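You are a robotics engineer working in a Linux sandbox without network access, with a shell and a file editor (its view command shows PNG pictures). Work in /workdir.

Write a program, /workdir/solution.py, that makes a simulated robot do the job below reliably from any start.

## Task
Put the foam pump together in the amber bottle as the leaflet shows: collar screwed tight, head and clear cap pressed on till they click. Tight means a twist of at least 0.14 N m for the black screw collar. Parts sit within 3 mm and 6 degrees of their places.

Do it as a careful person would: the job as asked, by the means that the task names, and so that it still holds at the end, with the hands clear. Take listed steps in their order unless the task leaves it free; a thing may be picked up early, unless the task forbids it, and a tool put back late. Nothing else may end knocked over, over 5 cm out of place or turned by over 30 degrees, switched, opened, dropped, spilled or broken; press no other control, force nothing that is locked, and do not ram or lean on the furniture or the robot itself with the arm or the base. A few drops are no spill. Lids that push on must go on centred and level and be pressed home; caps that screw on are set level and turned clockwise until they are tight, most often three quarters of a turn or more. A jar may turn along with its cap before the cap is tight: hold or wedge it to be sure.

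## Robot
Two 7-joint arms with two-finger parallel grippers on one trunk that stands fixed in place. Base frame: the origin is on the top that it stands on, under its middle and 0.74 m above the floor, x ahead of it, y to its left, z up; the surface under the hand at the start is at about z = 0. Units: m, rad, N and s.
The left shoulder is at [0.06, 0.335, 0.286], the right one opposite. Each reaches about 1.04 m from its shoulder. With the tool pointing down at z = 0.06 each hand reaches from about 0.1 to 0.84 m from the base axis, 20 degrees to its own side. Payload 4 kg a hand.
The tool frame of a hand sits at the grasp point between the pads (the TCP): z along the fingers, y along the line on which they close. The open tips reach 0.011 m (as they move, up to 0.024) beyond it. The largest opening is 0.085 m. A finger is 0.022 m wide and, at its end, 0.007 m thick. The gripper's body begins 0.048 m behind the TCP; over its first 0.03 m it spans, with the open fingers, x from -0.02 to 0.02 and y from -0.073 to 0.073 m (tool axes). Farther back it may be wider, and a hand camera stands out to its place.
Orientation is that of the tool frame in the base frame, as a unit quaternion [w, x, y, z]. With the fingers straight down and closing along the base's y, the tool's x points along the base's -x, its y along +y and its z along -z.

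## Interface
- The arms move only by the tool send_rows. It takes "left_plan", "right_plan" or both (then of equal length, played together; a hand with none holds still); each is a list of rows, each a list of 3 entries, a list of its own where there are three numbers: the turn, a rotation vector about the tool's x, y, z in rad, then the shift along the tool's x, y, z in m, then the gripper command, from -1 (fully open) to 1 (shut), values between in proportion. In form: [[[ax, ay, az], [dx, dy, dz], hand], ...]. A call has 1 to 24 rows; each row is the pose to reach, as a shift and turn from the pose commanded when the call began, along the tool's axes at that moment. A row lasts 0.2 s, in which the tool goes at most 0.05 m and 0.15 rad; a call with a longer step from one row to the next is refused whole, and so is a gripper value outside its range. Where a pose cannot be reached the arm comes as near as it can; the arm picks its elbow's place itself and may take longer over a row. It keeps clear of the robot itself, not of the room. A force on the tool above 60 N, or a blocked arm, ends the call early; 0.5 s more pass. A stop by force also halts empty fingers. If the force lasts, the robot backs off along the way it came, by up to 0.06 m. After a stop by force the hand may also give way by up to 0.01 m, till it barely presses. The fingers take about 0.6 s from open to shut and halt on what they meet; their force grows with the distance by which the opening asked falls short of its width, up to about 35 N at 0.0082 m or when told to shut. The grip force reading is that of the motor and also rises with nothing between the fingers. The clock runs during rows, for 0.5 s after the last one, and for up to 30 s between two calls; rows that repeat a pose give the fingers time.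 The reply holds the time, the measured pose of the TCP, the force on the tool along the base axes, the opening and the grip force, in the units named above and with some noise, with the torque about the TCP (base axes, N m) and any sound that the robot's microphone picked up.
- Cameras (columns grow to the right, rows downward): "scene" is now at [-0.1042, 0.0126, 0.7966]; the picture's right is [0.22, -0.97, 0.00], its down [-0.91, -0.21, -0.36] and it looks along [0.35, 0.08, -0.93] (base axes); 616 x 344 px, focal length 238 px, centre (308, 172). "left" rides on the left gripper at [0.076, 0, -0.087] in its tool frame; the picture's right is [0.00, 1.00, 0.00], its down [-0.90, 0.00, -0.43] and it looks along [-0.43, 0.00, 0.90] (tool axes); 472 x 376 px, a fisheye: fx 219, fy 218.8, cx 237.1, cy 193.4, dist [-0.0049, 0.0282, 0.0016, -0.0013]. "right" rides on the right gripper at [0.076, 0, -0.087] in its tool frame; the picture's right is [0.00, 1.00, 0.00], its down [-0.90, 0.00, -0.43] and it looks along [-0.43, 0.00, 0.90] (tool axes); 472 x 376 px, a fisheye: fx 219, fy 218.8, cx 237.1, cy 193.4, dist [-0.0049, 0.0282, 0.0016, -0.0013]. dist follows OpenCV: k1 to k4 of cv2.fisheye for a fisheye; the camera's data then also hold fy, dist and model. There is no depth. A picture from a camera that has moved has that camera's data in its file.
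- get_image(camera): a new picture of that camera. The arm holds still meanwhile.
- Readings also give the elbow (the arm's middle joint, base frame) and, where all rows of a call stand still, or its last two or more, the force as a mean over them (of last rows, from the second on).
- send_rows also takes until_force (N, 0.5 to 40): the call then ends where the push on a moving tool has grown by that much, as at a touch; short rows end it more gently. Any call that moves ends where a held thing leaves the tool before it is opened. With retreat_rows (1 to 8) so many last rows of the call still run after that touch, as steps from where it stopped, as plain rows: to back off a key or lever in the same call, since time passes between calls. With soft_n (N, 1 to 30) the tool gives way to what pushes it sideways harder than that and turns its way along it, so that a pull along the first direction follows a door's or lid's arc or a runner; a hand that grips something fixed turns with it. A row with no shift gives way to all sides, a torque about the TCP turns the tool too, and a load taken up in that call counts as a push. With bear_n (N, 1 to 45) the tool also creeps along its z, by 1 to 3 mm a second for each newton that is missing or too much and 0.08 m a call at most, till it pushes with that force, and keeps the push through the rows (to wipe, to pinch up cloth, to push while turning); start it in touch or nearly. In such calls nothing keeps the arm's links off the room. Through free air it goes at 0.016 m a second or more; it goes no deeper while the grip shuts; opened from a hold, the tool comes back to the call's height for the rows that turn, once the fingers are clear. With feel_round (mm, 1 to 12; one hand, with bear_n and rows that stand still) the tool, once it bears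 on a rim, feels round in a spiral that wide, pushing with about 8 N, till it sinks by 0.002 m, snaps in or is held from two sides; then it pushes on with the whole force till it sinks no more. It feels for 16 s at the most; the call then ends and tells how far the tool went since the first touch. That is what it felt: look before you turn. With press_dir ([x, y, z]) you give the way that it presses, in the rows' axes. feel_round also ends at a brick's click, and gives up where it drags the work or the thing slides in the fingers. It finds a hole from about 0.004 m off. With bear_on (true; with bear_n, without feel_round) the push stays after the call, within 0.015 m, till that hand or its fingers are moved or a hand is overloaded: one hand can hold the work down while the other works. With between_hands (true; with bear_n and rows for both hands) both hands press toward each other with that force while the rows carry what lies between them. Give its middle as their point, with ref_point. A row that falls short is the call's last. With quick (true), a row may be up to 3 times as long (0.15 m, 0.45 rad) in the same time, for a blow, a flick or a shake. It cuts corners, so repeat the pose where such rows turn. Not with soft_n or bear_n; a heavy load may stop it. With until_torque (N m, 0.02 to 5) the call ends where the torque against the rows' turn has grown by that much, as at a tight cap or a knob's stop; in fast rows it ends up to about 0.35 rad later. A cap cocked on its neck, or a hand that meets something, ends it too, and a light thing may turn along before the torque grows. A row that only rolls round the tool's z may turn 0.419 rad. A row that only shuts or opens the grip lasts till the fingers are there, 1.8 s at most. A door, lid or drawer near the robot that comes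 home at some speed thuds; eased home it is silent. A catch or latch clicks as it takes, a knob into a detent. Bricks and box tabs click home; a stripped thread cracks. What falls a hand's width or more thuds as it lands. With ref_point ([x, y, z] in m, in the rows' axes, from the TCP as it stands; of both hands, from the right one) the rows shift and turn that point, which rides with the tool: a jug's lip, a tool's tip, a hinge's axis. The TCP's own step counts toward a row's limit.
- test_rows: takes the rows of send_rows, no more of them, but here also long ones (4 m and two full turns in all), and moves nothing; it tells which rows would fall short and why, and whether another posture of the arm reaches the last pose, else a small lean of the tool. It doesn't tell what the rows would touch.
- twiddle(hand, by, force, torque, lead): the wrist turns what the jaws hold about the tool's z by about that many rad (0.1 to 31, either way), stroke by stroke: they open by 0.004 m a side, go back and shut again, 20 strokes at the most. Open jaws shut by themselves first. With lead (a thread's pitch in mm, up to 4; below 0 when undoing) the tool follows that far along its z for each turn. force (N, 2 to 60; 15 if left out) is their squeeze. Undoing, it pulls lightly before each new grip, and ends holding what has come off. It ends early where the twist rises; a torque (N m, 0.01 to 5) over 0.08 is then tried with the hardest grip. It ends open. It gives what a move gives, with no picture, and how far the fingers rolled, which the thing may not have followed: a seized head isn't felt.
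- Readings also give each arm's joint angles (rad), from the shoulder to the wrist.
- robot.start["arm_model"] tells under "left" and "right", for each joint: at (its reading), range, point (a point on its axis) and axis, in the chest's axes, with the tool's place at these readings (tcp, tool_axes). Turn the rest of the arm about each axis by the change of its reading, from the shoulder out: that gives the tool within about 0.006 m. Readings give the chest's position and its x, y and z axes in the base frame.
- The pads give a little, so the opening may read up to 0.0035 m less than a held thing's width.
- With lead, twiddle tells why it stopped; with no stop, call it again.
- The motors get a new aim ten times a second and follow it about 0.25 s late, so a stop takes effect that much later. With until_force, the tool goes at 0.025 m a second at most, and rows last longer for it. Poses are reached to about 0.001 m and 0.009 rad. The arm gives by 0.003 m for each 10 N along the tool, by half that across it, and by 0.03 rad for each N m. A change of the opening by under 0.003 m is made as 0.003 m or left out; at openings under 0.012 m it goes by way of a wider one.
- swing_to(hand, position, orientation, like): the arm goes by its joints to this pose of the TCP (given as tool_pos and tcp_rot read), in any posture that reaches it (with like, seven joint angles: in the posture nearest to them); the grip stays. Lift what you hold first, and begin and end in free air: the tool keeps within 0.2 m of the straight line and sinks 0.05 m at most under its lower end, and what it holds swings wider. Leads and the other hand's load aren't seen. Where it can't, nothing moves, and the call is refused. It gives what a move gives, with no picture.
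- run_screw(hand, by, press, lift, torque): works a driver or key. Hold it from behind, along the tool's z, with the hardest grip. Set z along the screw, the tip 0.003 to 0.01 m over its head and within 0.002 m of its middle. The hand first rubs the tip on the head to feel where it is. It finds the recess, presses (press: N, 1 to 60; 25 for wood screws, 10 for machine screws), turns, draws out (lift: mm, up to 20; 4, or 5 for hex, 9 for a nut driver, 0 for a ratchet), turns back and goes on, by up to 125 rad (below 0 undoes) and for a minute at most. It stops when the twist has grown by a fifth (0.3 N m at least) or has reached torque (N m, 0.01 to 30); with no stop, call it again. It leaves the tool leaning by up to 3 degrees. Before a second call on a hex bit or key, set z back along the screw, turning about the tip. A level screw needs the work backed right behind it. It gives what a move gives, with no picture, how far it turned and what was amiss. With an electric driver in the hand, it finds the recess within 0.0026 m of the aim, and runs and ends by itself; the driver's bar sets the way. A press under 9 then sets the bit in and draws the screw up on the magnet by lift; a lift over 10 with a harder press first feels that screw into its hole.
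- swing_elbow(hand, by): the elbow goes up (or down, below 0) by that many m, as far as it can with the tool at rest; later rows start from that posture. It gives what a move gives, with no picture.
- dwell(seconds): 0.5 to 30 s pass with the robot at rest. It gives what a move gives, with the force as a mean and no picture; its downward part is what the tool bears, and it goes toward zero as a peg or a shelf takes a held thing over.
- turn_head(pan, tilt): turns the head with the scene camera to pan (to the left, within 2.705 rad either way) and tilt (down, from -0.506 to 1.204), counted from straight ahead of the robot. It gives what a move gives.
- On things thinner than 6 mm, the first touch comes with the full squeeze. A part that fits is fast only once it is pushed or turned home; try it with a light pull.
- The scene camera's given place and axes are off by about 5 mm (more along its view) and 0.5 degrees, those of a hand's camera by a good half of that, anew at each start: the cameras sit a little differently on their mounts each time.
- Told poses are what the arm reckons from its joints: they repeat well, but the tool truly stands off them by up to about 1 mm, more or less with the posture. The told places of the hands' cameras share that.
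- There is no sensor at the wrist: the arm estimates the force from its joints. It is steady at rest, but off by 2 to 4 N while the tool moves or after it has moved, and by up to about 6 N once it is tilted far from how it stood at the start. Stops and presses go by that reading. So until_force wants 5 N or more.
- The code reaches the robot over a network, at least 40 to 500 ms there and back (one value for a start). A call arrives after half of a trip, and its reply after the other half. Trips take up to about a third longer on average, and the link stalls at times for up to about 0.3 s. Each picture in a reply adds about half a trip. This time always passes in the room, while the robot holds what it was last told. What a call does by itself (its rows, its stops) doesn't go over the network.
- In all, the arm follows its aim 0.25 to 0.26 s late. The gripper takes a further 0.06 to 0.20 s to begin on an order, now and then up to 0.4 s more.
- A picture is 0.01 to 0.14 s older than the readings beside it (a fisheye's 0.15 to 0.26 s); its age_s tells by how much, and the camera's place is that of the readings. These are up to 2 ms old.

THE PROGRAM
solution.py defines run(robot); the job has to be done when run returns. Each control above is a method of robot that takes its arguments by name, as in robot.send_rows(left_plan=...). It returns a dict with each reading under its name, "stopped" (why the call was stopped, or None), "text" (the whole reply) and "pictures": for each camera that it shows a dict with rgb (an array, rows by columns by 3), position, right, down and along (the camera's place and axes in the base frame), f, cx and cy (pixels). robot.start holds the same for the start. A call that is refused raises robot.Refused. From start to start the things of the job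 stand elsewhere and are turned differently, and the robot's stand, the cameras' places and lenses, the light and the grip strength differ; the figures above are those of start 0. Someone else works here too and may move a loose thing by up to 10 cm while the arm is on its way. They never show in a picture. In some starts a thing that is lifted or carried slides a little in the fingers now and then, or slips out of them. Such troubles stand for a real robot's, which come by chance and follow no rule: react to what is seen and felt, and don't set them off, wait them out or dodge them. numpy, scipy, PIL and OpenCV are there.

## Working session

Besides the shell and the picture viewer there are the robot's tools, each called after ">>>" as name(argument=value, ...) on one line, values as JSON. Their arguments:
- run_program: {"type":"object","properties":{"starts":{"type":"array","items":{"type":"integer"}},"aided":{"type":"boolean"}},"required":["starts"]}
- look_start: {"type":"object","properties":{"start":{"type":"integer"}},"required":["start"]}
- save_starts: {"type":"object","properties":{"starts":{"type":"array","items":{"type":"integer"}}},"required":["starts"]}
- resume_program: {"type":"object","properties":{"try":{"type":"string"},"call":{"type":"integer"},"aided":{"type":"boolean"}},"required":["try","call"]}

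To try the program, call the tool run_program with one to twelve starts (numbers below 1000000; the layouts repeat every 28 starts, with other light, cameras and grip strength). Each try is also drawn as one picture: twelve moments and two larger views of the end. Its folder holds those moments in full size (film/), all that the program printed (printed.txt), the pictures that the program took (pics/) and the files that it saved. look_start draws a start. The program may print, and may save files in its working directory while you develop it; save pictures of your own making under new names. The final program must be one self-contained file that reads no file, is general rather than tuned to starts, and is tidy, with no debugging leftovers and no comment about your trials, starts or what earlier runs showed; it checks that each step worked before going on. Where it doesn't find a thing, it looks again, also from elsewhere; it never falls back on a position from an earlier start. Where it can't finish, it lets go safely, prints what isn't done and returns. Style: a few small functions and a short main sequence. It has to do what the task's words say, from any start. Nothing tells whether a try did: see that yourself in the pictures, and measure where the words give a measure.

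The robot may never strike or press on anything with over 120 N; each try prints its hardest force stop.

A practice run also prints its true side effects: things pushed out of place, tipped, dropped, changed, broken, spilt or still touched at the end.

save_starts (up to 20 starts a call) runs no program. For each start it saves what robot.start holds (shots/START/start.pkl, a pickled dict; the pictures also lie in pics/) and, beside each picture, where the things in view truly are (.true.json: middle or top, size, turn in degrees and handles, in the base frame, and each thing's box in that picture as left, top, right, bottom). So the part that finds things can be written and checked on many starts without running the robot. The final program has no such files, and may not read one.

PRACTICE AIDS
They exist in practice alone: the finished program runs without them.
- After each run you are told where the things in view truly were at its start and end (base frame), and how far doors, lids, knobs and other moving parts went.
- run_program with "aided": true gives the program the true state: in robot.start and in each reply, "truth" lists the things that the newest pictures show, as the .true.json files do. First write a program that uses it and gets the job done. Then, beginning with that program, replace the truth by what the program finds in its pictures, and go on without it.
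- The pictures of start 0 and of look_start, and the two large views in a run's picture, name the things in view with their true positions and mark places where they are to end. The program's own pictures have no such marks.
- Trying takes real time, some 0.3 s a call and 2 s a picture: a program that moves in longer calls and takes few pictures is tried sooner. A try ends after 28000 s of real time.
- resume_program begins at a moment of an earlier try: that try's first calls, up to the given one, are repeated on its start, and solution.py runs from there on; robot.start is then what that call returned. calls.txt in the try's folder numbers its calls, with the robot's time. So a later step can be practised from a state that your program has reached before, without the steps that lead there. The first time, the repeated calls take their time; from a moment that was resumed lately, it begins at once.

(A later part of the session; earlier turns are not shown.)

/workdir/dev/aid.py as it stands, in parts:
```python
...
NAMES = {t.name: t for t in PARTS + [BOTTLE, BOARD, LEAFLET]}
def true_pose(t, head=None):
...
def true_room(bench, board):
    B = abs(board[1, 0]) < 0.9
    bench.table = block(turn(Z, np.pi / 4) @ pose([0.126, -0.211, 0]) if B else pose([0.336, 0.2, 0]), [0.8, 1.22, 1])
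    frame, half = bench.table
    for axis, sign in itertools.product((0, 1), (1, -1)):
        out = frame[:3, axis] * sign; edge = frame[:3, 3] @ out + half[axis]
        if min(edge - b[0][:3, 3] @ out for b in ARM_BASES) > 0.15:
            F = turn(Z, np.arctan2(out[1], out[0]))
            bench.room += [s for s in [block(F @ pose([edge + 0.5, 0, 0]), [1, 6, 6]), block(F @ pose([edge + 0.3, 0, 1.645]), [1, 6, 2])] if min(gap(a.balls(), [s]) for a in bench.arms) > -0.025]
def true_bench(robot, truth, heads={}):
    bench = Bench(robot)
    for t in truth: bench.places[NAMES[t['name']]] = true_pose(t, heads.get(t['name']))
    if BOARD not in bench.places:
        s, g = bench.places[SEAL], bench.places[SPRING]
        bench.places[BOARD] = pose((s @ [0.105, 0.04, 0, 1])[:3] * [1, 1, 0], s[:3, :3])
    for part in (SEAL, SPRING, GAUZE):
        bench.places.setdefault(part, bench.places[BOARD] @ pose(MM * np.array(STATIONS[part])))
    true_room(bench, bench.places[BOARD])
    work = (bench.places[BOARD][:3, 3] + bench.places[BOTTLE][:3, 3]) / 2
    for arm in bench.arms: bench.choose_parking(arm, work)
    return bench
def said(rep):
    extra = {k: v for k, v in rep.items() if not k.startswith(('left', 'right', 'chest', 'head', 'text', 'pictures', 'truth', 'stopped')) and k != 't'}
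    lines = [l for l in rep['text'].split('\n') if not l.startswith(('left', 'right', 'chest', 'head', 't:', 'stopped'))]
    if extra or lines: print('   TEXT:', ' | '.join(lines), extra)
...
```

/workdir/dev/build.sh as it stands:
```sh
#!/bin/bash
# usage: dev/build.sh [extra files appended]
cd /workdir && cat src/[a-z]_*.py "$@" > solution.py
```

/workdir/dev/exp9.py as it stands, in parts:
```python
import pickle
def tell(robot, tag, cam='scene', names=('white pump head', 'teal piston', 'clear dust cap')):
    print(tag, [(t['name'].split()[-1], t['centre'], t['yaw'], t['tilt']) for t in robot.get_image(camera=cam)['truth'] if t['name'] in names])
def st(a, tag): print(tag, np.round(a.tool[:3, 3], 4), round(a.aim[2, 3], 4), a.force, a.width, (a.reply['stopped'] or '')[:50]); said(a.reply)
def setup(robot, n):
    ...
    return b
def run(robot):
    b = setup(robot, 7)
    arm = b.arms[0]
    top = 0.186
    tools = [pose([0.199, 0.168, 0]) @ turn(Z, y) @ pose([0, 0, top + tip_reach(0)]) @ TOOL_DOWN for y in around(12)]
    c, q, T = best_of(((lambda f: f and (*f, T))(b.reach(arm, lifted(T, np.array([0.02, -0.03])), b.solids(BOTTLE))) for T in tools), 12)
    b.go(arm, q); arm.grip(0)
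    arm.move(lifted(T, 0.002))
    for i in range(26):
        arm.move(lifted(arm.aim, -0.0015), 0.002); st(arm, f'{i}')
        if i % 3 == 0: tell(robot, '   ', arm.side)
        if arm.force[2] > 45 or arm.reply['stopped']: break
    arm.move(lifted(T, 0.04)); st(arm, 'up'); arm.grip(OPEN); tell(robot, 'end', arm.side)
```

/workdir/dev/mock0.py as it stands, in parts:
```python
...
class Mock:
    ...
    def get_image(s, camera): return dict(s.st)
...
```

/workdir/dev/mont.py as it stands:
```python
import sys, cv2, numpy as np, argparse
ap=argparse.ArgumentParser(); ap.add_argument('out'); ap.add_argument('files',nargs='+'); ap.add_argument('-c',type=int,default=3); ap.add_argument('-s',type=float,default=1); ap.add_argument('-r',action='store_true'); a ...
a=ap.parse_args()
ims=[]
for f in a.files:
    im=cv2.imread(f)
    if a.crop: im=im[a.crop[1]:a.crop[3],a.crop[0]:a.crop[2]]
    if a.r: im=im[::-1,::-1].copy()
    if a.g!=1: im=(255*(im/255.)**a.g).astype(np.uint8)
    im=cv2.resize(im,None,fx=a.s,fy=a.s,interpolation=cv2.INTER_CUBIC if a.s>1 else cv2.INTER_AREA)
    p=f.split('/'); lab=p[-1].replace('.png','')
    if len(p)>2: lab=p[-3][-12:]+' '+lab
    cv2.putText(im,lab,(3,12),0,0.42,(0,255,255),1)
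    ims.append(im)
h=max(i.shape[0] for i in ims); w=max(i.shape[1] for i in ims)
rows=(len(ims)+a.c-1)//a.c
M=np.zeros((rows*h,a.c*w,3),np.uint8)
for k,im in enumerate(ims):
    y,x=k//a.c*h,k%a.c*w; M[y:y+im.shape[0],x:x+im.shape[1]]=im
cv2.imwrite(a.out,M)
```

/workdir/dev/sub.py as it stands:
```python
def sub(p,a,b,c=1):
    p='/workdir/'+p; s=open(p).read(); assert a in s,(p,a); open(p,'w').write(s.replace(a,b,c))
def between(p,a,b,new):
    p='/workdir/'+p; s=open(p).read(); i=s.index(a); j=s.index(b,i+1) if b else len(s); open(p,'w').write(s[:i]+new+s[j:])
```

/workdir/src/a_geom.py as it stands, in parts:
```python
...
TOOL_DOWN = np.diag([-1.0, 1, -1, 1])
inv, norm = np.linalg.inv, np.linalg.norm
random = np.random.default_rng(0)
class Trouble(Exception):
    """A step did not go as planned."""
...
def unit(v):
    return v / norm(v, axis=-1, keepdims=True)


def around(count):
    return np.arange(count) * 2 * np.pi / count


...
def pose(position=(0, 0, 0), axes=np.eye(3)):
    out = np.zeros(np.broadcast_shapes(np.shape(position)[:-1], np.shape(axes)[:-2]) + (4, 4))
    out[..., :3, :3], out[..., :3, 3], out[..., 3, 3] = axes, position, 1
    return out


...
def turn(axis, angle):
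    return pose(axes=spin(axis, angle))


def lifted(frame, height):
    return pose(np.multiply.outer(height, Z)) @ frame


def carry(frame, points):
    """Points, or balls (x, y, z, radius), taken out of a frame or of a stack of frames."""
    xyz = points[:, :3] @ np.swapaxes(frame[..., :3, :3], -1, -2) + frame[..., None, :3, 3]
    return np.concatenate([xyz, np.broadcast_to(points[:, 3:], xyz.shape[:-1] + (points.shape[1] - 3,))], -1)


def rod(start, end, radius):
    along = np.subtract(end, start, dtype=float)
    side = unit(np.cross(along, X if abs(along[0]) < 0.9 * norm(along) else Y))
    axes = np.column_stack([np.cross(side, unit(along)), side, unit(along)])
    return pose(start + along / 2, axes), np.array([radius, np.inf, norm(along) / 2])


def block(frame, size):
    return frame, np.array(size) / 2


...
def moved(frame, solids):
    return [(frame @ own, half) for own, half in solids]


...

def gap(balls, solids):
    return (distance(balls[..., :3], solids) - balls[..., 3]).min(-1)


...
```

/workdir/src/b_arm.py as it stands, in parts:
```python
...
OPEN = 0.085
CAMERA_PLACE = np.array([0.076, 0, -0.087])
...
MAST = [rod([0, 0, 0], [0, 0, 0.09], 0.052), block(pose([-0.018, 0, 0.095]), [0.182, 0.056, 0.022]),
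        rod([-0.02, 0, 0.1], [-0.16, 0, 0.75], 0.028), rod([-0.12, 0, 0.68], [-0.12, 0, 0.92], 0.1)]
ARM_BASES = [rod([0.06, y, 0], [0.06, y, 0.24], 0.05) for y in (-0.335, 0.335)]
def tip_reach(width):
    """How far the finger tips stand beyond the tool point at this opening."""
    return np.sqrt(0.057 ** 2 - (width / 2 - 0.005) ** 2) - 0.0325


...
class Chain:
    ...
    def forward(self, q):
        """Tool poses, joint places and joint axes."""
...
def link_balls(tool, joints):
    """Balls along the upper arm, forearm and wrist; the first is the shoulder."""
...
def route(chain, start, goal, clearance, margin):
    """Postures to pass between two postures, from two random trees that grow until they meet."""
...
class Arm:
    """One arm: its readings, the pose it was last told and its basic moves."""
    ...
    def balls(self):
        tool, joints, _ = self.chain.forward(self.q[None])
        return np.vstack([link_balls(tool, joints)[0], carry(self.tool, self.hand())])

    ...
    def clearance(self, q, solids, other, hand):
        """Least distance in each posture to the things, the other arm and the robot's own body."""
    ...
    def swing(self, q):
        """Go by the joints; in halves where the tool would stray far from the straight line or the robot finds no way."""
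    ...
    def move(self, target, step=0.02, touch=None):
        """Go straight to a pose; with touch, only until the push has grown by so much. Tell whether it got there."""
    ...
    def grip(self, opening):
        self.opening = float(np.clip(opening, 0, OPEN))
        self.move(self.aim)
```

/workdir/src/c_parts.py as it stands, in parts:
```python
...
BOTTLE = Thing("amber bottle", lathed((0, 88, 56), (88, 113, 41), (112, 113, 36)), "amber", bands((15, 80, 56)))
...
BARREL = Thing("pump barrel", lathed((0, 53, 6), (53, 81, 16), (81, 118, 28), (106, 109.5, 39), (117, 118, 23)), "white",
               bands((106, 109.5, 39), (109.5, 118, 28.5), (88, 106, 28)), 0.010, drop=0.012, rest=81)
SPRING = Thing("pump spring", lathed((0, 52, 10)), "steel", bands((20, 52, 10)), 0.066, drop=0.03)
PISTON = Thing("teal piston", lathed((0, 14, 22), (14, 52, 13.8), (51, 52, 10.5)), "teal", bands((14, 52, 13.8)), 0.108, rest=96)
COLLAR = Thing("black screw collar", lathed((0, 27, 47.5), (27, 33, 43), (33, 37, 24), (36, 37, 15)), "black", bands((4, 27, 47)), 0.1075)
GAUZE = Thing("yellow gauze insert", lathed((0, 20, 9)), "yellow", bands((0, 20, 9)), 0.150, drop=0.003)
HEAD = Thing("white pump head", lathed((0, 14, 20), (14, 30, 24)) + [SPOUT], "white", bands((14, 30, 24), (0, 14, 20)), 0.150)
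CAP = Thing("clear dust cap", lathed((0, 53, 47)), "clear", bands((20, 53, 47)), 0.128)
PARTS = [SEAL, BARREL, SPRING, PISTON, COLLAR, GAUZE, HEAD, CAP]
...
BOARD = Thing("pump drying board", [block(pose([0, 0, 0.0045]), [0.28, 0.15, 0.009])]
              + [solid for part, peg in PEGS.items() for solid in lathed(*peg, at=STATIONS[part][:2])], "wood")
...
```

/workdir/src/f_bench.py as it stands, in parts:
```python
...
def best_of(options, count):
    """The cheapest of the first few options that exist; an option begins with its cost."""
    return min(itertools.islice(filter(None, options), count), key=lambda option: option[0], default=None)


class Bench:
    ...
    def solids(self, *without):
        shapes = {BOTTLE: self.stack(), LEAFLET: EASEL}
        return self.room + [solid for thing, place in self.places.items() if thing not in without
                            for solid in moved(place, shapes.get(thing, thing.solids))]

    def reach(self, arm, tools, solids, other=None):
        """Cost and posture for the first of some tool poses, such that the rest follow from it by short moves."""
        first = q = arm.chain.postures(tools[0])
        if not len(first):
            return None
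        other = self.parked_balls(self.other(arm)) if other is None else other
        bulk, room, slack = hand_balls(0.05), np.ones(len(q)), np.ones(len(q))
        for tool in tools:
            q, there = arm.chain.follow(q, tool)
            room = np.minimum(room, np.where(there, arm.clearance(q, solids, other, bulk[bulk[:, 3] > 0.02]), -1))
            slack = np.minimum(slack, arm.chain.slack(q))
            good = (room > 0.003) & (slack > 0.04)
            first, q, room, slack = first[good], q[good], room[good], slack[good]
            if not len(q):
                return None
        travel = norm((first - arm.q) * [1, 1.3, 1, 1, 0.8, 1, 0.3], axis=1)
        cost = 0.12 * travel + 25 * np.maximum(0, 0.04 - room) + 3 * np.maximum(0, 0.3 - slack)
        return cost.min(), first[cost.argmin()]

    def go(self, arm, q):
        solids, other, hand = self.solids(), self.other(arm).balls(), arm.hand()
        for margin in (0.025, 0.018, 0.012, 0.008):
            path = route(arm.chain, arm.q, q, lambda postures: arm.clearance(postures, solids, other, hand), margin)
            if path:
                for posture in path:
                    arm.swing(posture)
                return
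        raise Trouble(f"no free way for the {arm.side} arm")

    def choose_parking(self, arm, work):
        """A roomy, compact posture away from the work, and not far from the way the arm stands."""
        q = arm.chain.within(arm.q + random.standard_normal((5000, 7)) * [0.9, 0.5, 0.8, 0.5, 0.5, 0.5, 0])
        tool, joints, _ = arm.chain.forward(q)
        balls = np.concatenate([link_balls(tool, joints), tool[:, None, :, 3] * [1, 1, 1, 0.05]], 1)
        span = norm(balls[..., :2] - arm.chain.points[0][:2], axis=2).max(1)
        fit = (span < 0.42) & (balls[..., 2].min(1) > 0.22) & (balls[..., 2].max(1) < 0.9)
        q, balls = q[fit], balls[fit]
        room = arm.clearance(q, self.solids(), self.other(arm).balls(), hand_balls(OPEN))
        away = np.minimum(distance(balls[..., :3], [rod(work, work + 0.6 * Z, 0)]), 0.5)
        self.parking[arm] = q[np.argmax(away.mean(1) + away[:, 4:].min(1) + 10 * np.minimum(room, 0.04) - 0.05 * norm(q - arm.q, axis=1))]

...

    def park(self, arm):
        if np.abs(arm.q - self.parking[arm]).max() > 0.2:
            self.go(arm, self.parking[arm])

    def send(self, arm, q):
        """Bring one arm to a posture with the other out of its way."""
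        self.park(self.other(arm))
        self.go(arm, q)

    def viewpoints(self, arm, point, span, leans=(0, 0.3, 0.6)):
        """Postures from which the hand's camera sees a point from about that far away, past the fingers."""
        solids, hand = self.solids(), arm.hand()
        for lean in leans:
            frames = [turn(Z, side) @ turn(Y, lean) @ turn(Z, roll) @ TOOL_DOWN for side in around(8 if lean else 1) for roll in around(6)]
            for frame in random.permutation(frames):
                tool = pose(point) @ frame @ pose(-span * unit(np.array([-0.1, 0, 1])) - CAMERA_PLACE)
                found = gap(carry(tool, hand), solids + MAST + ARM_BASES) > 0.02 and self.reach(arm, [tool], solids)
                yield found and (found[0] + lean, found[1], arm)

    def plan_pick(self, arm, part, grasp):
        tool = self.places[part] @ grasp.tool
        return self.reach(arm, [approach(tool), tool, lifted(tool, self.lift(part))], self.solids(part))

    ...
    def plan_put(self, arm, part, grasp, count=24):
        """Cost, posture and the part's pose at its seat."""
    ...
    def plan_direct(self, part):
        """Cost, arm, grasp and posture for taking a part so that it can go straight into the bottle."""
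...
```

>>> resume_program(try="025_start24", call=337, aided=true)

```text
start 24: the program ran to its end; ended at 396 s after 52 calls; force stops 0; side effects: none; picture: runs/037_start24/film.png
truly, at the start (base frame, m): amber bottle middle [0.199, 0.166, 0.057], turned -102.0 degrees; neck seal middle [0.112, 0.015, 0.026], turned -90.0 degrees; pump barrel middle [0.192, -0.195, 0.072], turned -90.0 degrees; pump spring middle [0.112, -0.055, 0.035], turned -90.0 degrees; teal piston middle [0.172, 0.005, 0.035], turned -25.0 degrees; yellow gauze insert middle [0.112, -0.125, 0.031], turned -90.0 degrees; black screw collar middle [0.192, -0.055, 0.028], turned -90.0 degrees; white pump head middle [0.032, -0.241, 0.011], turned -141.0 degrees; clear dust cap middle [0.192, -0.125, 0.036], turned -90.0 degrees; leaflet middle [0.414, 0.129, 0.133], turned -81.0 degrees; pump drying board middle [0.152, -0.09, 0.047], turned -90.0 degrees
truly, at the end (base frame, m): amber bottle middle [0.199, 0.167, 0.057], turned -119.0 degrees; teal piston middle [0.199, 0.167, 0.134], turned -44.0 degrees; black screw collar middle [0.199, 0.167, 0.119], turned -163.0 degrees; white pump head middle [0.198, 0.169, 0.168], turned -134.0 degrees; leaflet middle [0.414, 0.129, 0.133], turned -81.0 degrees; pump drying board middle [0.152, -0.09, 0.047], turned -90.0 degrees
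left 3.8921299321284355 Grasp(tool=array([[-0.20336832,  0.91354546,  0.35224427, -0.00820946],
       [ 0.45677273,  0.40673664, -0.79115357,  0.01843874],
       [-0.8660254 ,  0.        , -0.5       ,  0.01903427],
       [ 0.        ,  0.        ,  0.        ,  1.        ]]), width=np.float64(0.024), opening=np.float64(0.041999999999999996), cost=np.float64(2.3884915361157364))
hover [('piston', [0.199, 0.168, 0.134], -44.0, 0), ('head', [0.032, -0.241, 0.011], -141.0, 90), ('cap', [0.192, -0.125, 0.036], -90.0, 0)]
True
at [ 0.0294 -0.2383  0.0311] [ 0.3 -1.9  1.5] 0.042 None
at [('piston', [0.199, 0.168, 0.134], -44.0, 0), ('head', [0.032, -0.241, 0.011], -141.0, 90), ('cap', [0.192, -0.125, 0.036], -90.0, 0)]
grip [ 0.0292 -0.2382  0.0313] [ 0.3 -1.9  1.4] 0.0244 None
grip [('piston', [0.199, 0.168, 0.134], -44.0, 0), ('head', [0.03, -0.242, 0.011], -144.0, 90), ('cap', [0.192, -0.125, 0.036], -90.0, 0)]
lift [ 0.03   -0.2378  0.0818] [ 2.  -1.8  1.2] 0.0244 None
lift [('piston', [0.199, 0.168, 0.134], -44.0, 0), ('head', [0.03, -0.242, 0.061], -144.0, 90), ('cap', [0.192, -0.125, 0.036], -90.0, 0)]
over [('piston', [0.199, 0.168, 0.134], -44.0, 0), ('head', [0.196, 0.168, 0.206], -135.0, 3), ('cap', [0.192, -0.125, 0.036], -90.0, 0)]
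[0. 0. 0.] 0.1586 [ 1.6 -1.5  2.4]
[0.0013 0.     0.    ] 0.1549 [ 2.4 -2.2  1. ]
[0.0007 0.0011 0.    ] 0.1542 [ 0.6 -1.3  1.2]
[-0.0006  0.0011  0.    ] 0.1534 [ 1.6 -1.1 -2.2]
[-0.0013  0.      0.    ] 0.1525 [ 0.2 -2.9  0.2]
[-0.0007 -0.0011  0.    ] 0.1517 [-0.6 -2.  -2. ]
down [('piston', [0.198, 0.167, 0.134], -44.0, 3), ('head', [0.196, 0.168, 0.168], -134.0, 3), ('cap', [0.192, -0.125, 0.036], -90.0, 0)]
released [('piston', [0.199, 0.167, 0.134], -44.0, 0), ('head', [0.198, 0.169, 0.168], -134.0, 3), ('cap', [0.192, -0.125, 0.036], -90.0, 0)]
released [('piston', [0.199, 0.167, 0.134], -44.0, 0), ('head', [0.198, 0.169, 0.168], -134.0, 3), ('cap', [0.192, -0.125, 0.036], -90.0, 0)]
```

```bash
cd /workdir; tail -2 runs/037_start24/calls.txt; sed -i 's/top = 0.186/top = 0.184/; s/pose(\[0.199, 0.168, 0\]) @ turn/pose([0.199, 0.1675, 0]) @ turn/' dev/exp9.py; dev/build.sh dev/aid.py dev/exp9.py
```

```text
386 396.0 s dwell
387 396.0 s get_image
```

>>> resume_program(try="037_start24", call=387, aided=true)

```text
start 24: the program ran to its end; ended at 422 s after 34 calls; force stops 0; side effects: none; picture: runs/038_start24/film.png
truly, at the start (base frame, m): amber bottle middle [0.199, 0.166, 0.057], turned -102.0 degrees; neck seal middle [0.112, 0.015, 0.026], turned -90.0 degrees; pump barrel middle [0.192, -0.195, 0.072], turned -90.0 degrees; pump spring middle [0.112, -0.055, 0.035], turned -90.0 degrees; teal piston middle [0.172, 0.005, 0.035], turned -25.0 degrees; yellow gauze insert middle [0.112, -0.125, 0.031], turned -90.0 degrees; black screw collar middle [0.192, -0.055, 0.028], turned -90.0 degrees; white pump head middle [0.032, -0.241, 0.011], turned -141.0 degrees; clear dust cap middle [0.192, -0.125, 0.036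], turned -90.0 degrees; leaflet middle [0.414, 0.129, 0.133], turned -81.0 degrees; pump drying board middle [0.152, -0.09, 0.047], turned -90.0 degrees
truly, at the end (base frame, m): amber bottle middle [0.199, 0.167, 0.057], turned -119.0 degrees; black screw collar middle [0.199, 0.167, 0.119], turned -163.0 degrees; white pump head middle [0.196, 0.17, 0.161], turned -134.0 degrees; clear dust cap middle [0.192, -0.125, 0.036], turned -90.0 degrees; leaflet middle [0.414, 0.129, 0.133], turned -81.0 degrees; pump drying board middle [0.152, -0.09, 0.047], turned -90.0 degrees
0 [0.1991 0.1671 0.2083] 0.2088 [ 0.4 -0.4  2.1] 0.0 
    [('piston', [0.199, 0.167, 0.134], -44.0, 0), ('head', [0.197, 0.169, 0.167], -134.0, 2), ('cap', [0.192, -0.125, 0.036], -90.0, 0)]
1 [0.199  0.1672 0.2073] 0.2073 [0.  0.7 2.8] 0.0 
2 [0.1989 0.1672 0.2063] 0.2058 [0.5 0.4 3.1] 0.0 
3 [0.1989 0.1671 0.2058] 0.2043 [-0.7  0.7  6.1] 0.0 
    [('piston', [0.199, 0.167, 0.133], -44.0, 0), ('head', [0.197, 0.169, 0.166], -134.0, 2), ('cap', [0.192, -0.125, 0.036], -90.0, 0)]
4 [0.1994 0.1678 0.205 ] 0.2028 [-0.8  0.   8.8] 0.0 
5 [0.1997 0.1673 0.2045] 0.2013 [-1.2 -0.3 11.4] 0.0 
6 [0.1994 0.1666 0.2043] 0.2043 [-1.1  0.2 13.8] 0.0 
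    [('piston', [0.199, 0.167, 0.133], -44.0, 3), ('head', [0.198, 0.168, 0.165], -134.0, 1), ('cap', [0.192, -0.125, 0.036], -90.0, 0)]
7 [0.1995 0.1667 0.2039] 0.2028 [ 0.  -0.9 15.9] 0.0 
8 [0.1997 0.1668 0.2036] 0.2013 [-0.9 -0.3 18.7] 0.0 
9 [0.1997 0.1663 0.2029] 0.1998 [-1.5  1.1 21.5] 0.0 
    [('piston', [0.199, 0.167, 0.133], -44.0, 4), ('head', [0.198, 0.168, 0.164], -134.0, 1), ('cap', [0.192, -0.125, 0.036], -90.0, 0)]
10 [0.1996 0.1666 0.2011] 0.1983 [-0.9 -0.7 20. ] 0.0 
11 [0.1996 0.167  0.1991] 0.1968 [-0.1 -0.2 20.4] 0.0 
   TEXT: heard: snap {'heard': 'snap'}
12 [0.1995 0.1666 0.199 ] 0.1953 [-0.7  0.3 23.4] 0.0 
    [('piston', [0.199, 0.167, 0.133], -44.0, 3), ('head', [0.198, 0.168, 0.16], -134.0, 1), ('cap', [0.192, -0.125, 0.036], -90.0, 0)]
13 [0.1999 0.1668 0.1989] 0.1989 [-1.2  1.2 28.7] 0.0 
14 [0.2001 0.1668 0.1988] 0.1974 [-1.6  1.3 31.1] 0.0 
15 [0.2006 0.1667 0.1988] 0.1959 [-1.8  2.  34.2] 0.0 
    [('piston', [0.2, 0.167, 0.133], -44.0, 4), ('head', [0.199, 0.169, 0.16], -134.0, 2), ('cap', [0.192, -0.125, 0.036], -90.0, 0)]
16 [0.2006 0.1665 0.1987] 0.1987 [-2.6  2.9 39. ] 0.0 
17 [0.2006 0.1666 0.1986] 0.1972 [-2.1  3.  41.5] 0.0 
18 [0.2007 0.1665 0.1984] 0.1957 [-2.7  3.7 46.7] 0.0 
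    [('piston', [0.2, 0.167, 0.132], -44.0, 4), ('head', [0.199, 0.168, 0.16], -134.0, 2), ('cap', [0.192, -0.125, 0.036], -90.0, 0)]
up [0.1978 0.1689 0.2349] 0.2349 [ 1.7 -0.3  0.6] 0.0 
end [('piston', [0.199, 0.167, 0.134], -44.0, 0), ('head', [0.196, 0.17, 0.161], -134.0, 2), ('cap', [0.192, -0.125, 0.036], -90.0, 0)]
```

```bash
cd /workdir
sed -i 's/bands((14, 30, 24), (0, 14, 20)), 0.150)/bands((14, 30, 24), (0, 14, 20)), 0.146)/' src/c_parts.py
python3 - <<'E'
import sys; sys.path.insert(0,'dev')
from sub import *
between('dev/exp9.py',"def run(robot):",None,'''def press(robot, b, top):
    arm = b.arms[0]
    tools = [pose([0.199, 0.1675, 0]) @ turn(Z, y) @ pose([0, 0, top + tip_reach(0)]) @ TOOL_DOWN for y in around(12)]
    c, q, T = best_of(((lambda f: f and (*f, T))(b.reach(arm, lifted(T, np.array([0.02, -0.03])), b.solids(BOTTLE))) for T in tools), 12)
    b.send(arm, q); arm.grip(0)
    arm.move(lifted(T, 0.002)); z = arm.aim
    for i in range(26):
        arm.move(lifted(arm.aim, -0.0015), 0.002); st(arm, f'{i}')
        if i % 4 == 0: tell(robot, '   ', arm.side)
        if arm.force[2] > 45 or arm.reply['stopped']: break
    arm.move(lifted(T, 0.04)); st(arm, 'up'); arm.grip(OPEN); tell(robot, 'end', arm.side)
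def run(robot):
    b = setup(robot, 7)
    c, arm, g, q = b.plan_direct(CAP); print(arm.side, c, g.tool[:3, 2:].T)
    arm.grip(g.opening); b.send(arm, q); tell(robot, 'hover', arm.side)
    T = b.places[CAP] @ g.tool
    print(arm.move(T, 0.01, 8)); st(arm, 'at')
    arm.grip(g.width - 0.003); st(arm, 'grip'); print(arm.reply[arm.side + '_grasp_force']); tell(robot, 'grip', arm.side)
    arm.move(lifted(T, 0.05)); st(arm, 'lift'); tell(robot, 'lift', arm.side)
    arm.load = moved(inv(g.tool), CAP.solids); del b.places[CAP]
    c, q, seat = b.plan_put(arm, CAP, g)
    b.send(arm, q); tell(robot, 'over', arm.side)
    T = seat @ g.tool; foot = lambda: (arm.tool @ inv(g.tool))[2, 3]
    arm.move(lifted(T, 0.02))
    arm.move(lifted(T, -0.012), 0.002, 6); print(round(foot(), 4), arm.force); said(arm.reply)
    tell(robot, 'down', arm.side); top = foot() + 0.053
    arm.grip(g.opening); arm.load = []; arm.move(lifted(arm.aim, 0.05)); tell(robot, 'released', arm.side)
    press(robot, b, top)
''')
sub('dev/exp9.py',"names=('white pump head', 'teal piston', 'clear dust cap')","names=('white pump head', 'clear dust cap')")
E
dev/build.sh dev/aid.py dev/exp9.py; tail -1 runs/038_start24/calls.txt
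```

```text
421 421.9 s get_image
```

>>> resume_program(try="038_start24", call=421, aided=true)

```text
start 24: the program ran to its end; ended at 465 s after 42 calls; force stops 0; side effects: none; picture: runs/039_start24/film.png
truly, at the start (base frame, m): amber bottle middle [0.199, 0.166, 0.057], turned -102.0 degrees; neck seal middle [0.112, 0.015, 0.026], turned -90.0 degrees; pump barrel middle [0.192, -0.195, 0.072], turned -90.0 degrees; pump spring middle [0.112, -0.055, 0.035], turned -90.0 degrees; teal piston middle [0.172, 0.005, 0.035], turned -25.0 degrees; yellow gauze insert middle [0.112, -0.125, 0.031], turned -90.0 degrees; black screw collar middle [0.192, -0.055, 0.028], turned -90.0 degrees; white pump head middle [0.032, -0.241, 0.011], turned -141.0 degrees; clear dust cap middle [0.192, -0.125, 0.036], turned -90.0 degrees; leaflet middle [0.414, 0.129, 0.133], turned -81.0 degrees; pump drying board middle [0.152, -0.09, 0.047], turned -90.0 degrees
truly, at the end (base frame, m): amber bottle middle [0.199, 0.167, 0.057], turned -119.0 degrees; black screw collar middle [0.199, 0.167, 0.119], turned -163.0 degrees; white pump head middle [0.196, 0.169, 0.161], turned -133.0 degrees; clear dust cap middle [0.199, 0.167, 0.156], turned -90.0 degrees; leaflet middle [0.414, 0.129, 0.133], turned -81.0 degrees; pump drying board middle [0.152, -0.09, 0.047], turned -90.0 degrees
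left 0.9769397722892552 [[ 0.          0.         -1.        ]
 [ 0.          0.          0.03341428]]
hover [('cap', [0.192, -0.125, 0.036], -90.0, 0)]
True
at [ 0.1919 -0.1251  0.0426] 0.0429 [ 0.5 -2.2  1.4] 0.0652 
grip [ 0.1919 -0.1248  0.0428] 0.0429 [ 0.8 -2.2  2. ] 0.046 
10.9
grip [('cap', [0.193, -0.125, 0.036], -90.0, 0)]
lift [ 0.1922 -0.1249  0.0933] 0.0929 [ 1.4 -1.1  0.9] 0.046 
lift [('cap', [0.193, -0.125, 0.086], -90.0, 0)]
over [('head', [0.196, 0.17, 0.161], -134.0, 2), ('cap', [0.199, 0.167, 0.222], -90.0, 0)]
0.1304 [ 0.5 -1.8  1.9]
down [('head', [0.196, 0.17, 0.161], -134.0, 2), ('cap', [0.199, 0.167, 0.157], -90.0, 0)]
released [('head', [0.196, 0.17, 0.161], -134.0, 2), ('cap', [0.199, 0.167, 0.157], -90.0, 0)]
0 [0.1991 0.1679 0.2082] 0.2082 [ 0.2 -0.2  0.8] 0.0 
    [('head', [0.196, 0.17, 0.161], -134.0, 2), ('cap', [0.199, 0.167, 0.157], -90.0, 0)]
1 [0.1993 0.1677 0.2074] 0.2067 [ 0.2 -0.6  2.4] 0.0 
2 [0.1995 0.1675 0.2072] 0.2052 [ 0.2 -0.7  5.2] 0.0 
3 [0.1998 0.1674 0.2071] 0.2037 [-0.1 -1.   7.5] 0.0 
4 [0.1994 0.1672 0.2062] 0.2062 [ 1.3  0.5 11.5] 0.0 
   TEXT: heard: snap {'heard': 'snap'}
    [('head', [0.197, 0.169, 0.161], -134.0, 1), ('cap', [0.199, 0.167, 0.156], -90.0, 0)]
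5 [0.1998 0.1671 0.2062] 0.2047 [ 0.5  0.6 13.5] 0.0 
6 [0.1997 0.167  0.2061] 0.2032 [ 0.7  1.6 18.6] 0.0 
7 [0.1998 0.1669 0.2061] 0.2061 [ 0.6  1.9 21.3] 0.0 
8 [0.2001 0.1665 0.206 ] 0.2046 [-0.1  2.5 26.7] 0.0 
    [('head', [0.197, 0.168, 0.161], -134.0, 1), ('cap', [0.2, 0.166, 0.156], -90.0, 1)]
9 [0.2004 0.1669 0.206 ] 0.2031 [-1.3  2.5 29.8] 0.0 
10 [0.2006 0.1668 0.2059] 0.2059 [-1.5  3.5 35. ] 0.0 
11 [0.2002 0.1663 0.2059] 0.2044 [-1.2  4.9 37.7] 0.0 
12 [0.2001 0.1665 0.2059] 0.2029 [-2.3  5.2 42.8] 0.0 
    [('head', [0.197, 0.168, 0.161], -134.0, 1), ('cap', [0.2, 0.166, 0.156], -90.0, 1)]
13 [0.2012 0.1662 0.2059] 0.2059 [-3.4  4.8 45.9] 0.0 
up [0.1966 0.1689 0.23  ] 0.23 [ 0.6 -1.5 -0.4] 0.0 
end [('head', [0.196, 0.169, 0.161], -133.0, 1), ('cap', [0.199, 0.167, 0.156], -90.0, 0)]
```

```bash
cd /workdir
sed -i 's/bands((20, 53, 47)), 0.128)/bands((20, 53, 47)), 0.1295)/' src/c_parts.py
python3 - <<'E'
import sys; sys.path.insert(0,'dev')
from sub import *
sub('src/a_geom.py','def gap(balls','''def first_hit(origin, rays, solids):
    """How far each ray runs before it meets one of the solids."""
    best = np.full(len(rays), 9.0)
    for frame, half in solids:
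        start, way = (origin - frame[:3, 3]) @ frame[:3, :3], rays @ frame[:3, :3] + 1e-9
        middle, spread = -start / way, np.abs(half / way)
        if np.isinf(half[1]):
            across = (way[:, :2] ** 2).sum(1, keepdims=True)
            middle[:, :2] = -way[:, :2] @ start[:2, None] / across
            square = middle[:, :1] ** 2 - (start[:2] @ start[:2] - half[0] ** 2) / across
            spread[:, :2] = np.sign(square) * np.sqrt(np.abs(square))
        near, far = (middle - spread).max(1), (middle + spread).min(1)
        best = np.where((near < far) & (near > 0), np.minimum(best, near), best)
    return best


def gap(balls''')
sub('src/b_arm.py',"rod([-0.12, 0, 0.68], [-0.12, 0, 0.92], 0.1)]","rod([-0.12, 0, 0.66], [-0.12, 0, 0.95], 0.13)]")
between('src/f_bench.py','    def go(self','    def choose_parking','''    def go(self, arm, q):
        """Swing an arm to a posture by a free way, found anew where the arm leaves the planned one."""
        solids, other, hand = self.solids(), self.other(arm).balls(), arm.hand()
        for _ in range(8):
            ways = (route(arm.chain, arm.q, q, lambda postures: arm.clearance(postures, solids, other, hand), margin)
                    for margin in (0.025, 0.018, 0.012, 0.008))
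            for posture in next(filter(None, ways), []):
                arm.swing(posture)
                if np.allclose(posture, q):
                    return
                if np.abs(arm.q - posture).max() > 0.15:
                    break
        raise Trouble(f"no free way for the {arm.side} arm")

''')
sub('src/f_bench.py',"(balls[..., 2].max(1) < 0.9)","(balls[..., 2].max(1) < 0.8) & (tool[:, 2, 3] < 0.6)")
between('src/f_bench.py','    def viewpoints','    def plan_pick','''    def plan_look(self, point, span, earlier=(), leans=(0, 0.6), arms=None):
        """Cost, arm and posture for a clear sight of a point, from another side than the earlier camera places."""
        solids = self.solids()

        def option(arm):
            frame = turn(Z, random.uniform(0, 7)) @ turn(Y, random.uniform(*leans)) @ turn(Z, random.uniform(0, 7))
            eye = point + span * frame[:3, 2]
            tool = pose(eye) @ frame @ TOOL_DOWN @ turn(Y, 0.15) @ pose(-CAMERA_PLACE)
            hidden = first_hit(eye, -frame[None, :3, 2], solids + MAST + ARM_BASES)[0] < span - 0.04
            found = not hidden and gap(carry(tool, arm.hand()), solids + MAST + ARM_BASES) > 0.025 and self.reach(arm, [tool], solids)
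            if found and gap(link_balls(*arm.chain.forward(found[1][None])[:2])[0], [rod(eye, point, 0.01)]) > 0:
                alike = sum(max(0, 0.55 - norm(unit(place - point) - frame[:3, 2])) for place in earlier)
                return found[0] + 5 * alike + 0.5 * (not self.parked(self.other(arm))), arm, found[1]
        return best_of((option(arm) for _ in range(150) for arm in arms or self.arms), 16)

''')
sub('src/f_bench.py','''    def park(self, arm):
        if np.abs(arm.q - self.parking[arm]).max() > 0.2:
''','''    def parked(self, arm):
        return np.abs(arm.q - self.parking[arm]).max() < 0.2

    def park(self, arm):
        if not self.parked(arm):
''')
sub('src/f_bench.py',"+ 3 * np.maximum(0, 0.3 - slack)","+ 3 * np.maximum(0, 0.3 - slack) + 2 * np.maximum(0, 0.4 - np.abs(q[:, 5]))")
sub('dev/aid.py',"""        if min(edge - b[0][:3, 3] @ out for b in ARM_BASES) > 0.15:
            F = turn(Z, np.arctan2(out[1], out[0]))
""","""        F = turn(Z, np.arctan2(out[1], out[0]))
        bench.room += [block(F @ pose([edge + 0.95, 0, 0]), [1, 6, 6])]
        if min(edge - b[0][:3, 3] @ out for b in ARM_BASES) > 0.15:
""")
sub('dev/aid.py',"    for t in truth: bench.places[NAMES[t['name']]] = true_pose(t, heads.get(t['name']))","    for t in truth:\n        if t['centre'][2] < 0.5 and t['name'] in NAMES: bench.places[NAMES[t['name']]] = true_pose(t, heads.get(t['name']))")
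E
cat > dev/exp12.py <<'E'

import pickle
def run(robot):
    truth = {t['name']: t for t in robot.start['truth'] if t['centre'][2] < 0.5}; log = []
    def shot(cam, tag):
        r = robot.get_image(camera=cam)
        for t in r['truth']:
            if t['centre'][2] < 0.5: truth[t['name']] = t
        log.append(dict(tag=tag, cam=cam, pic={k: v for k, v in r['pictures'][cam].items()}, truth=r['truth'], q=[a.q for a in arms], tool=[a.tool for a in arms], width=[a.width for a in arms]))
        return np.array(r['pictures'][cam]['position'])
    arms = [Arm(robot, 'left'), Arm(robot, 'right')]
    for pan in (-0.9, 0.9, 0): robot.turn_head(pan=pan, tilt=1.2); shot('scene', 'room')
    b = true_bench(robot, list(truth.values())); arms = b.arms
    keep = {t: b.places[t] for t in b.places}
    for p in PARTS: b.places.pop(p, None)
    mid = (keep[BOARD] @ [-0.07, 0, 0, 1])
    b.room = b.room + [block(pose(mid[:3], keep[BOARD][:3, :3]), [0.6, 0.3, 0.12])]
    real = b.solids
    def look(point, span, earlier, tag):
        slab = b.room[-1]; b.room[-1] = slab
        plan = b.plan_look(point, span, earlier)
        if not plan: print('no view', tag); return
        try: b.send(plan[1], plan[2])
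        except Trouble as e: print(tag, e); return
        earlier.append(shot(plan[1].side, tag))
    for x in (0.14, 0.0, -0.17):
        e = []
        for k in range(2): look((keep[BOARD] @ [x, 0, 0.03, 1])[:3], 0.27, e, 'survey')
    for t in [BOTTLE, BARREL, PISTON, COLLAR, HEAD, CAP, SPRING]:
        if t.name not in truth and t not in keep: continue
        c = np.array(truth[t.name]['centre']) if t.name in truth else keep[t][:3, 3]
        e = []
        for k in range(2): look(np.r_[c[:2], 0.1 if t is BOTTLE else 0.03], 0.2, e, t.name)
    for a in arms: b.park(a)
    shot('scene', 'parked')
    pickle.dump(dict(log=log, start={k: v for k, v in robot.start.items() if k != 'pictures'}, pics=robot.start['pictures']), open('log.pkl', 'wb'))
E
dev/build.sh dev/aid.py dev/exp12.py; df -h /workdir | tail -1
```

```text
/dev/vda        252G  1.8G   80G   3% /
```

>>> run_program(starts=[0,4], aided=true)

```text
start 0: the program ran to its end; ended at 171 s after 61 calls; force stops 0; side effects: none; picture: runs/040_start0/film.png
truly, at the start (base frame, m): amber bottle middle [0.168, 0.183, 0.057], turned -71.0 degrees; neck seal middle [0.112, 0.015, 0.026], turned -90.0 degrees; pump barrel middle [0.208, -0.236, 0.016], turned -108.0 degrees; pump spring middle [0.112, -0.055, 0.035], turned -90.0 degrees; teal piston middle [0.208, 0.049, 0.035], turned 17.0 degrees; yellow gauze insert middle [0.112, -0.125, 0.031], turned -90.0 degrees; black screw collar middle [0.192, -0.055, 0.028], turned -90.0 degrees; white pump head middle [0.114, -0.261, 0.015], turned -71.0 degrees; clear dust cap middle [0.192, -0.125, 0.036], turned -90.0 degrees; leaflet middle [0.405, 0.17, 0.133], turned -99.0 degrees
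truly, at the end (base frame, m): amber bottle middle [0.168, 0.183, 0.057], turned -71.0 degrees; neck seal middle [0.112, 0.015, 0.026], turned -90.0 degrees; pump barrel middle [0.208, -0.236, 0.016], turned -108.0 degrees; pump spring middle [0.112, -0.055, 0.035], turned -90.0 degrees; teal piston middle [0.208, 0.049, 0.035], turned 17.0 degrees; yellow gauze insert middle [0.112, -0.125, 0.031], turned -90.0 degrees; black screw collar middle [0.192, -0.055, 0.028], turned -90.0 degrees; white pump head middle [0.114, -0.261, 0.015], turned -71.0 degrees; clear dust cap middle [0.192, -0.125, 0.036], turned -90.0 degrees; leaflet middle [0.405, 0.17, 0.133], turned -99.0 degrees
swing left [ 0.63  0.26  0.01  2.04 -0.2   1.17 -2.61] [ 1.23 -0.02  0.01  2.25  0.26  1.11  1.25] got [-0.2   0.01 -0.19 -0.01 -0.   -0.    0.01] [0.19  0.178 0.218] 80.0

start 4: the program ran to its end; ended at 164 s after 64 calls; force stops 0; side effects: none; picture: runs/040_start4/film.png
truly, at the start (base frame, m): amber bottle middle [0.176, -0.236, 0.057], turned -37.0 degrees; neck seal middle [0.196, -0.348, 0.026], turned -44.0 degrees; pump barrel middle [0.472, -0.42, 0.012], turned -11.0 degrees; pump spring middle [0.247, -0.396, 0.035], turned -44.0 degrees; teal piston middle [0.342, -0.469, 0.035], turned -26.0 degrees; yellow gauze insert middle [0.297, -0.444, 0.031], turned -44.0 degrees; black screw collar middle [0.302, -0.338, 0.028], turned -44.0 degrees; white pump head middle [0.385, -0.558, 0.015], turned -38.0 degrees; clear dust cap middle [0.353, -0.386, 0.036], turned -44.0 degrees; leaflet middle [0.205, 0.073, 0.133], turned -40.0 degrees; pump drying board middle [0.3, -0.391, 0.047], turned -44.0 degrees
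truly, at the end (base frame, m): amber bottle middle [0.176, -0.236, 0.057], turned -37.0 degrees; neck seal middle [0.196, -0.348, 0.026], turned -44.0 degrees; pump barrel middle [0.472, -0.42, 0.012], turned -11.0 degrees; teal piston middle [0.342, -0.469, 0.035], turned -26.0 degrees; black screw collar middle [0.302, -0.338, 0.028], turned -44.0 degrees; white pump head middle [0.385, -0.558, 0.015], turned -38.0 degrees; clear dust cap middle [0.353, -0.386, 0.036], turned -44.0 degrees; leaflet middle [0.205, 0.073, 0.133], turned -40.0 degrees
swing left [-1.8  -0.42 -1.59  1.96 -0.45  1.21 -2.76] [-2.02 -0.58 -2.13  1.92  0.07  1.65 -2.76] got [ 0.06 -0.07  0.14 -0.   -0.04  0.    0.1 ] [0.216 0.312 0.268] 8.2
swing right [ 0.9   0.68  1.34  2.1  -0.49  1.41  2.05] [ 0.92  0.7   1.27  2.06 -0.45  1.5   2.7 ] got [-0.05 -0.06 -0.11 -0.    0.03 -0.04 -0.08] [ 0.255 -0.282  0.178] 74.3
```

```bash
cd /workdir; sed -i 's/> 0.1 or VERBOSE: print(.swing/> 0.25 or VERBOSE: print('"'"'swing/' dev/aid.py; grep -n "VERBOSE" dev/aid.py | cut -c1-120; dev/build.sh dev/aid.py dev/exp12.py; cd runs/040_start4; ls -la | head; python3 /workdir/dev/mont.py /workdir/pics/m.png $(ls pics/*.png | grep -v scene | tail -20) -c 5 -s 0.7
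```

```text
48:    if np.abs(self.q - q).max() > 0.25 or VERBOSE: print('swing', self.side, np.round(q0, 2), np.round(q, 2), 'got', 
50:VERBOSE = False
total 15936
drwxr-xr-x  4 agent agent     4096 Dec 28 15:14 .
drwxr-xr-x 50 agent agent     4096 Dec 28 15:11 ..
-rw-r--r--  1 agent agent     1250 Jan  1  1970 calls.txt
drwxr-xr-x  2 agent agent     4096 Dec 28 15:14 film
-rw-r--r--  1 agent agent  1294060 Jan  1  1970 film.png
-rw-r--r--  1 agent agent 14954543 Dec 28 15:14 log.pkl
drwxr-xr-x  2 agent agent     4096 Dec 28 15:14 pics
-rw-r--r--  1 agent agent      347 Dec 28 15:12 printed.txt
-rw-r--r--  1 agent agent    40266 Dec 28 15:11 solution.py
```

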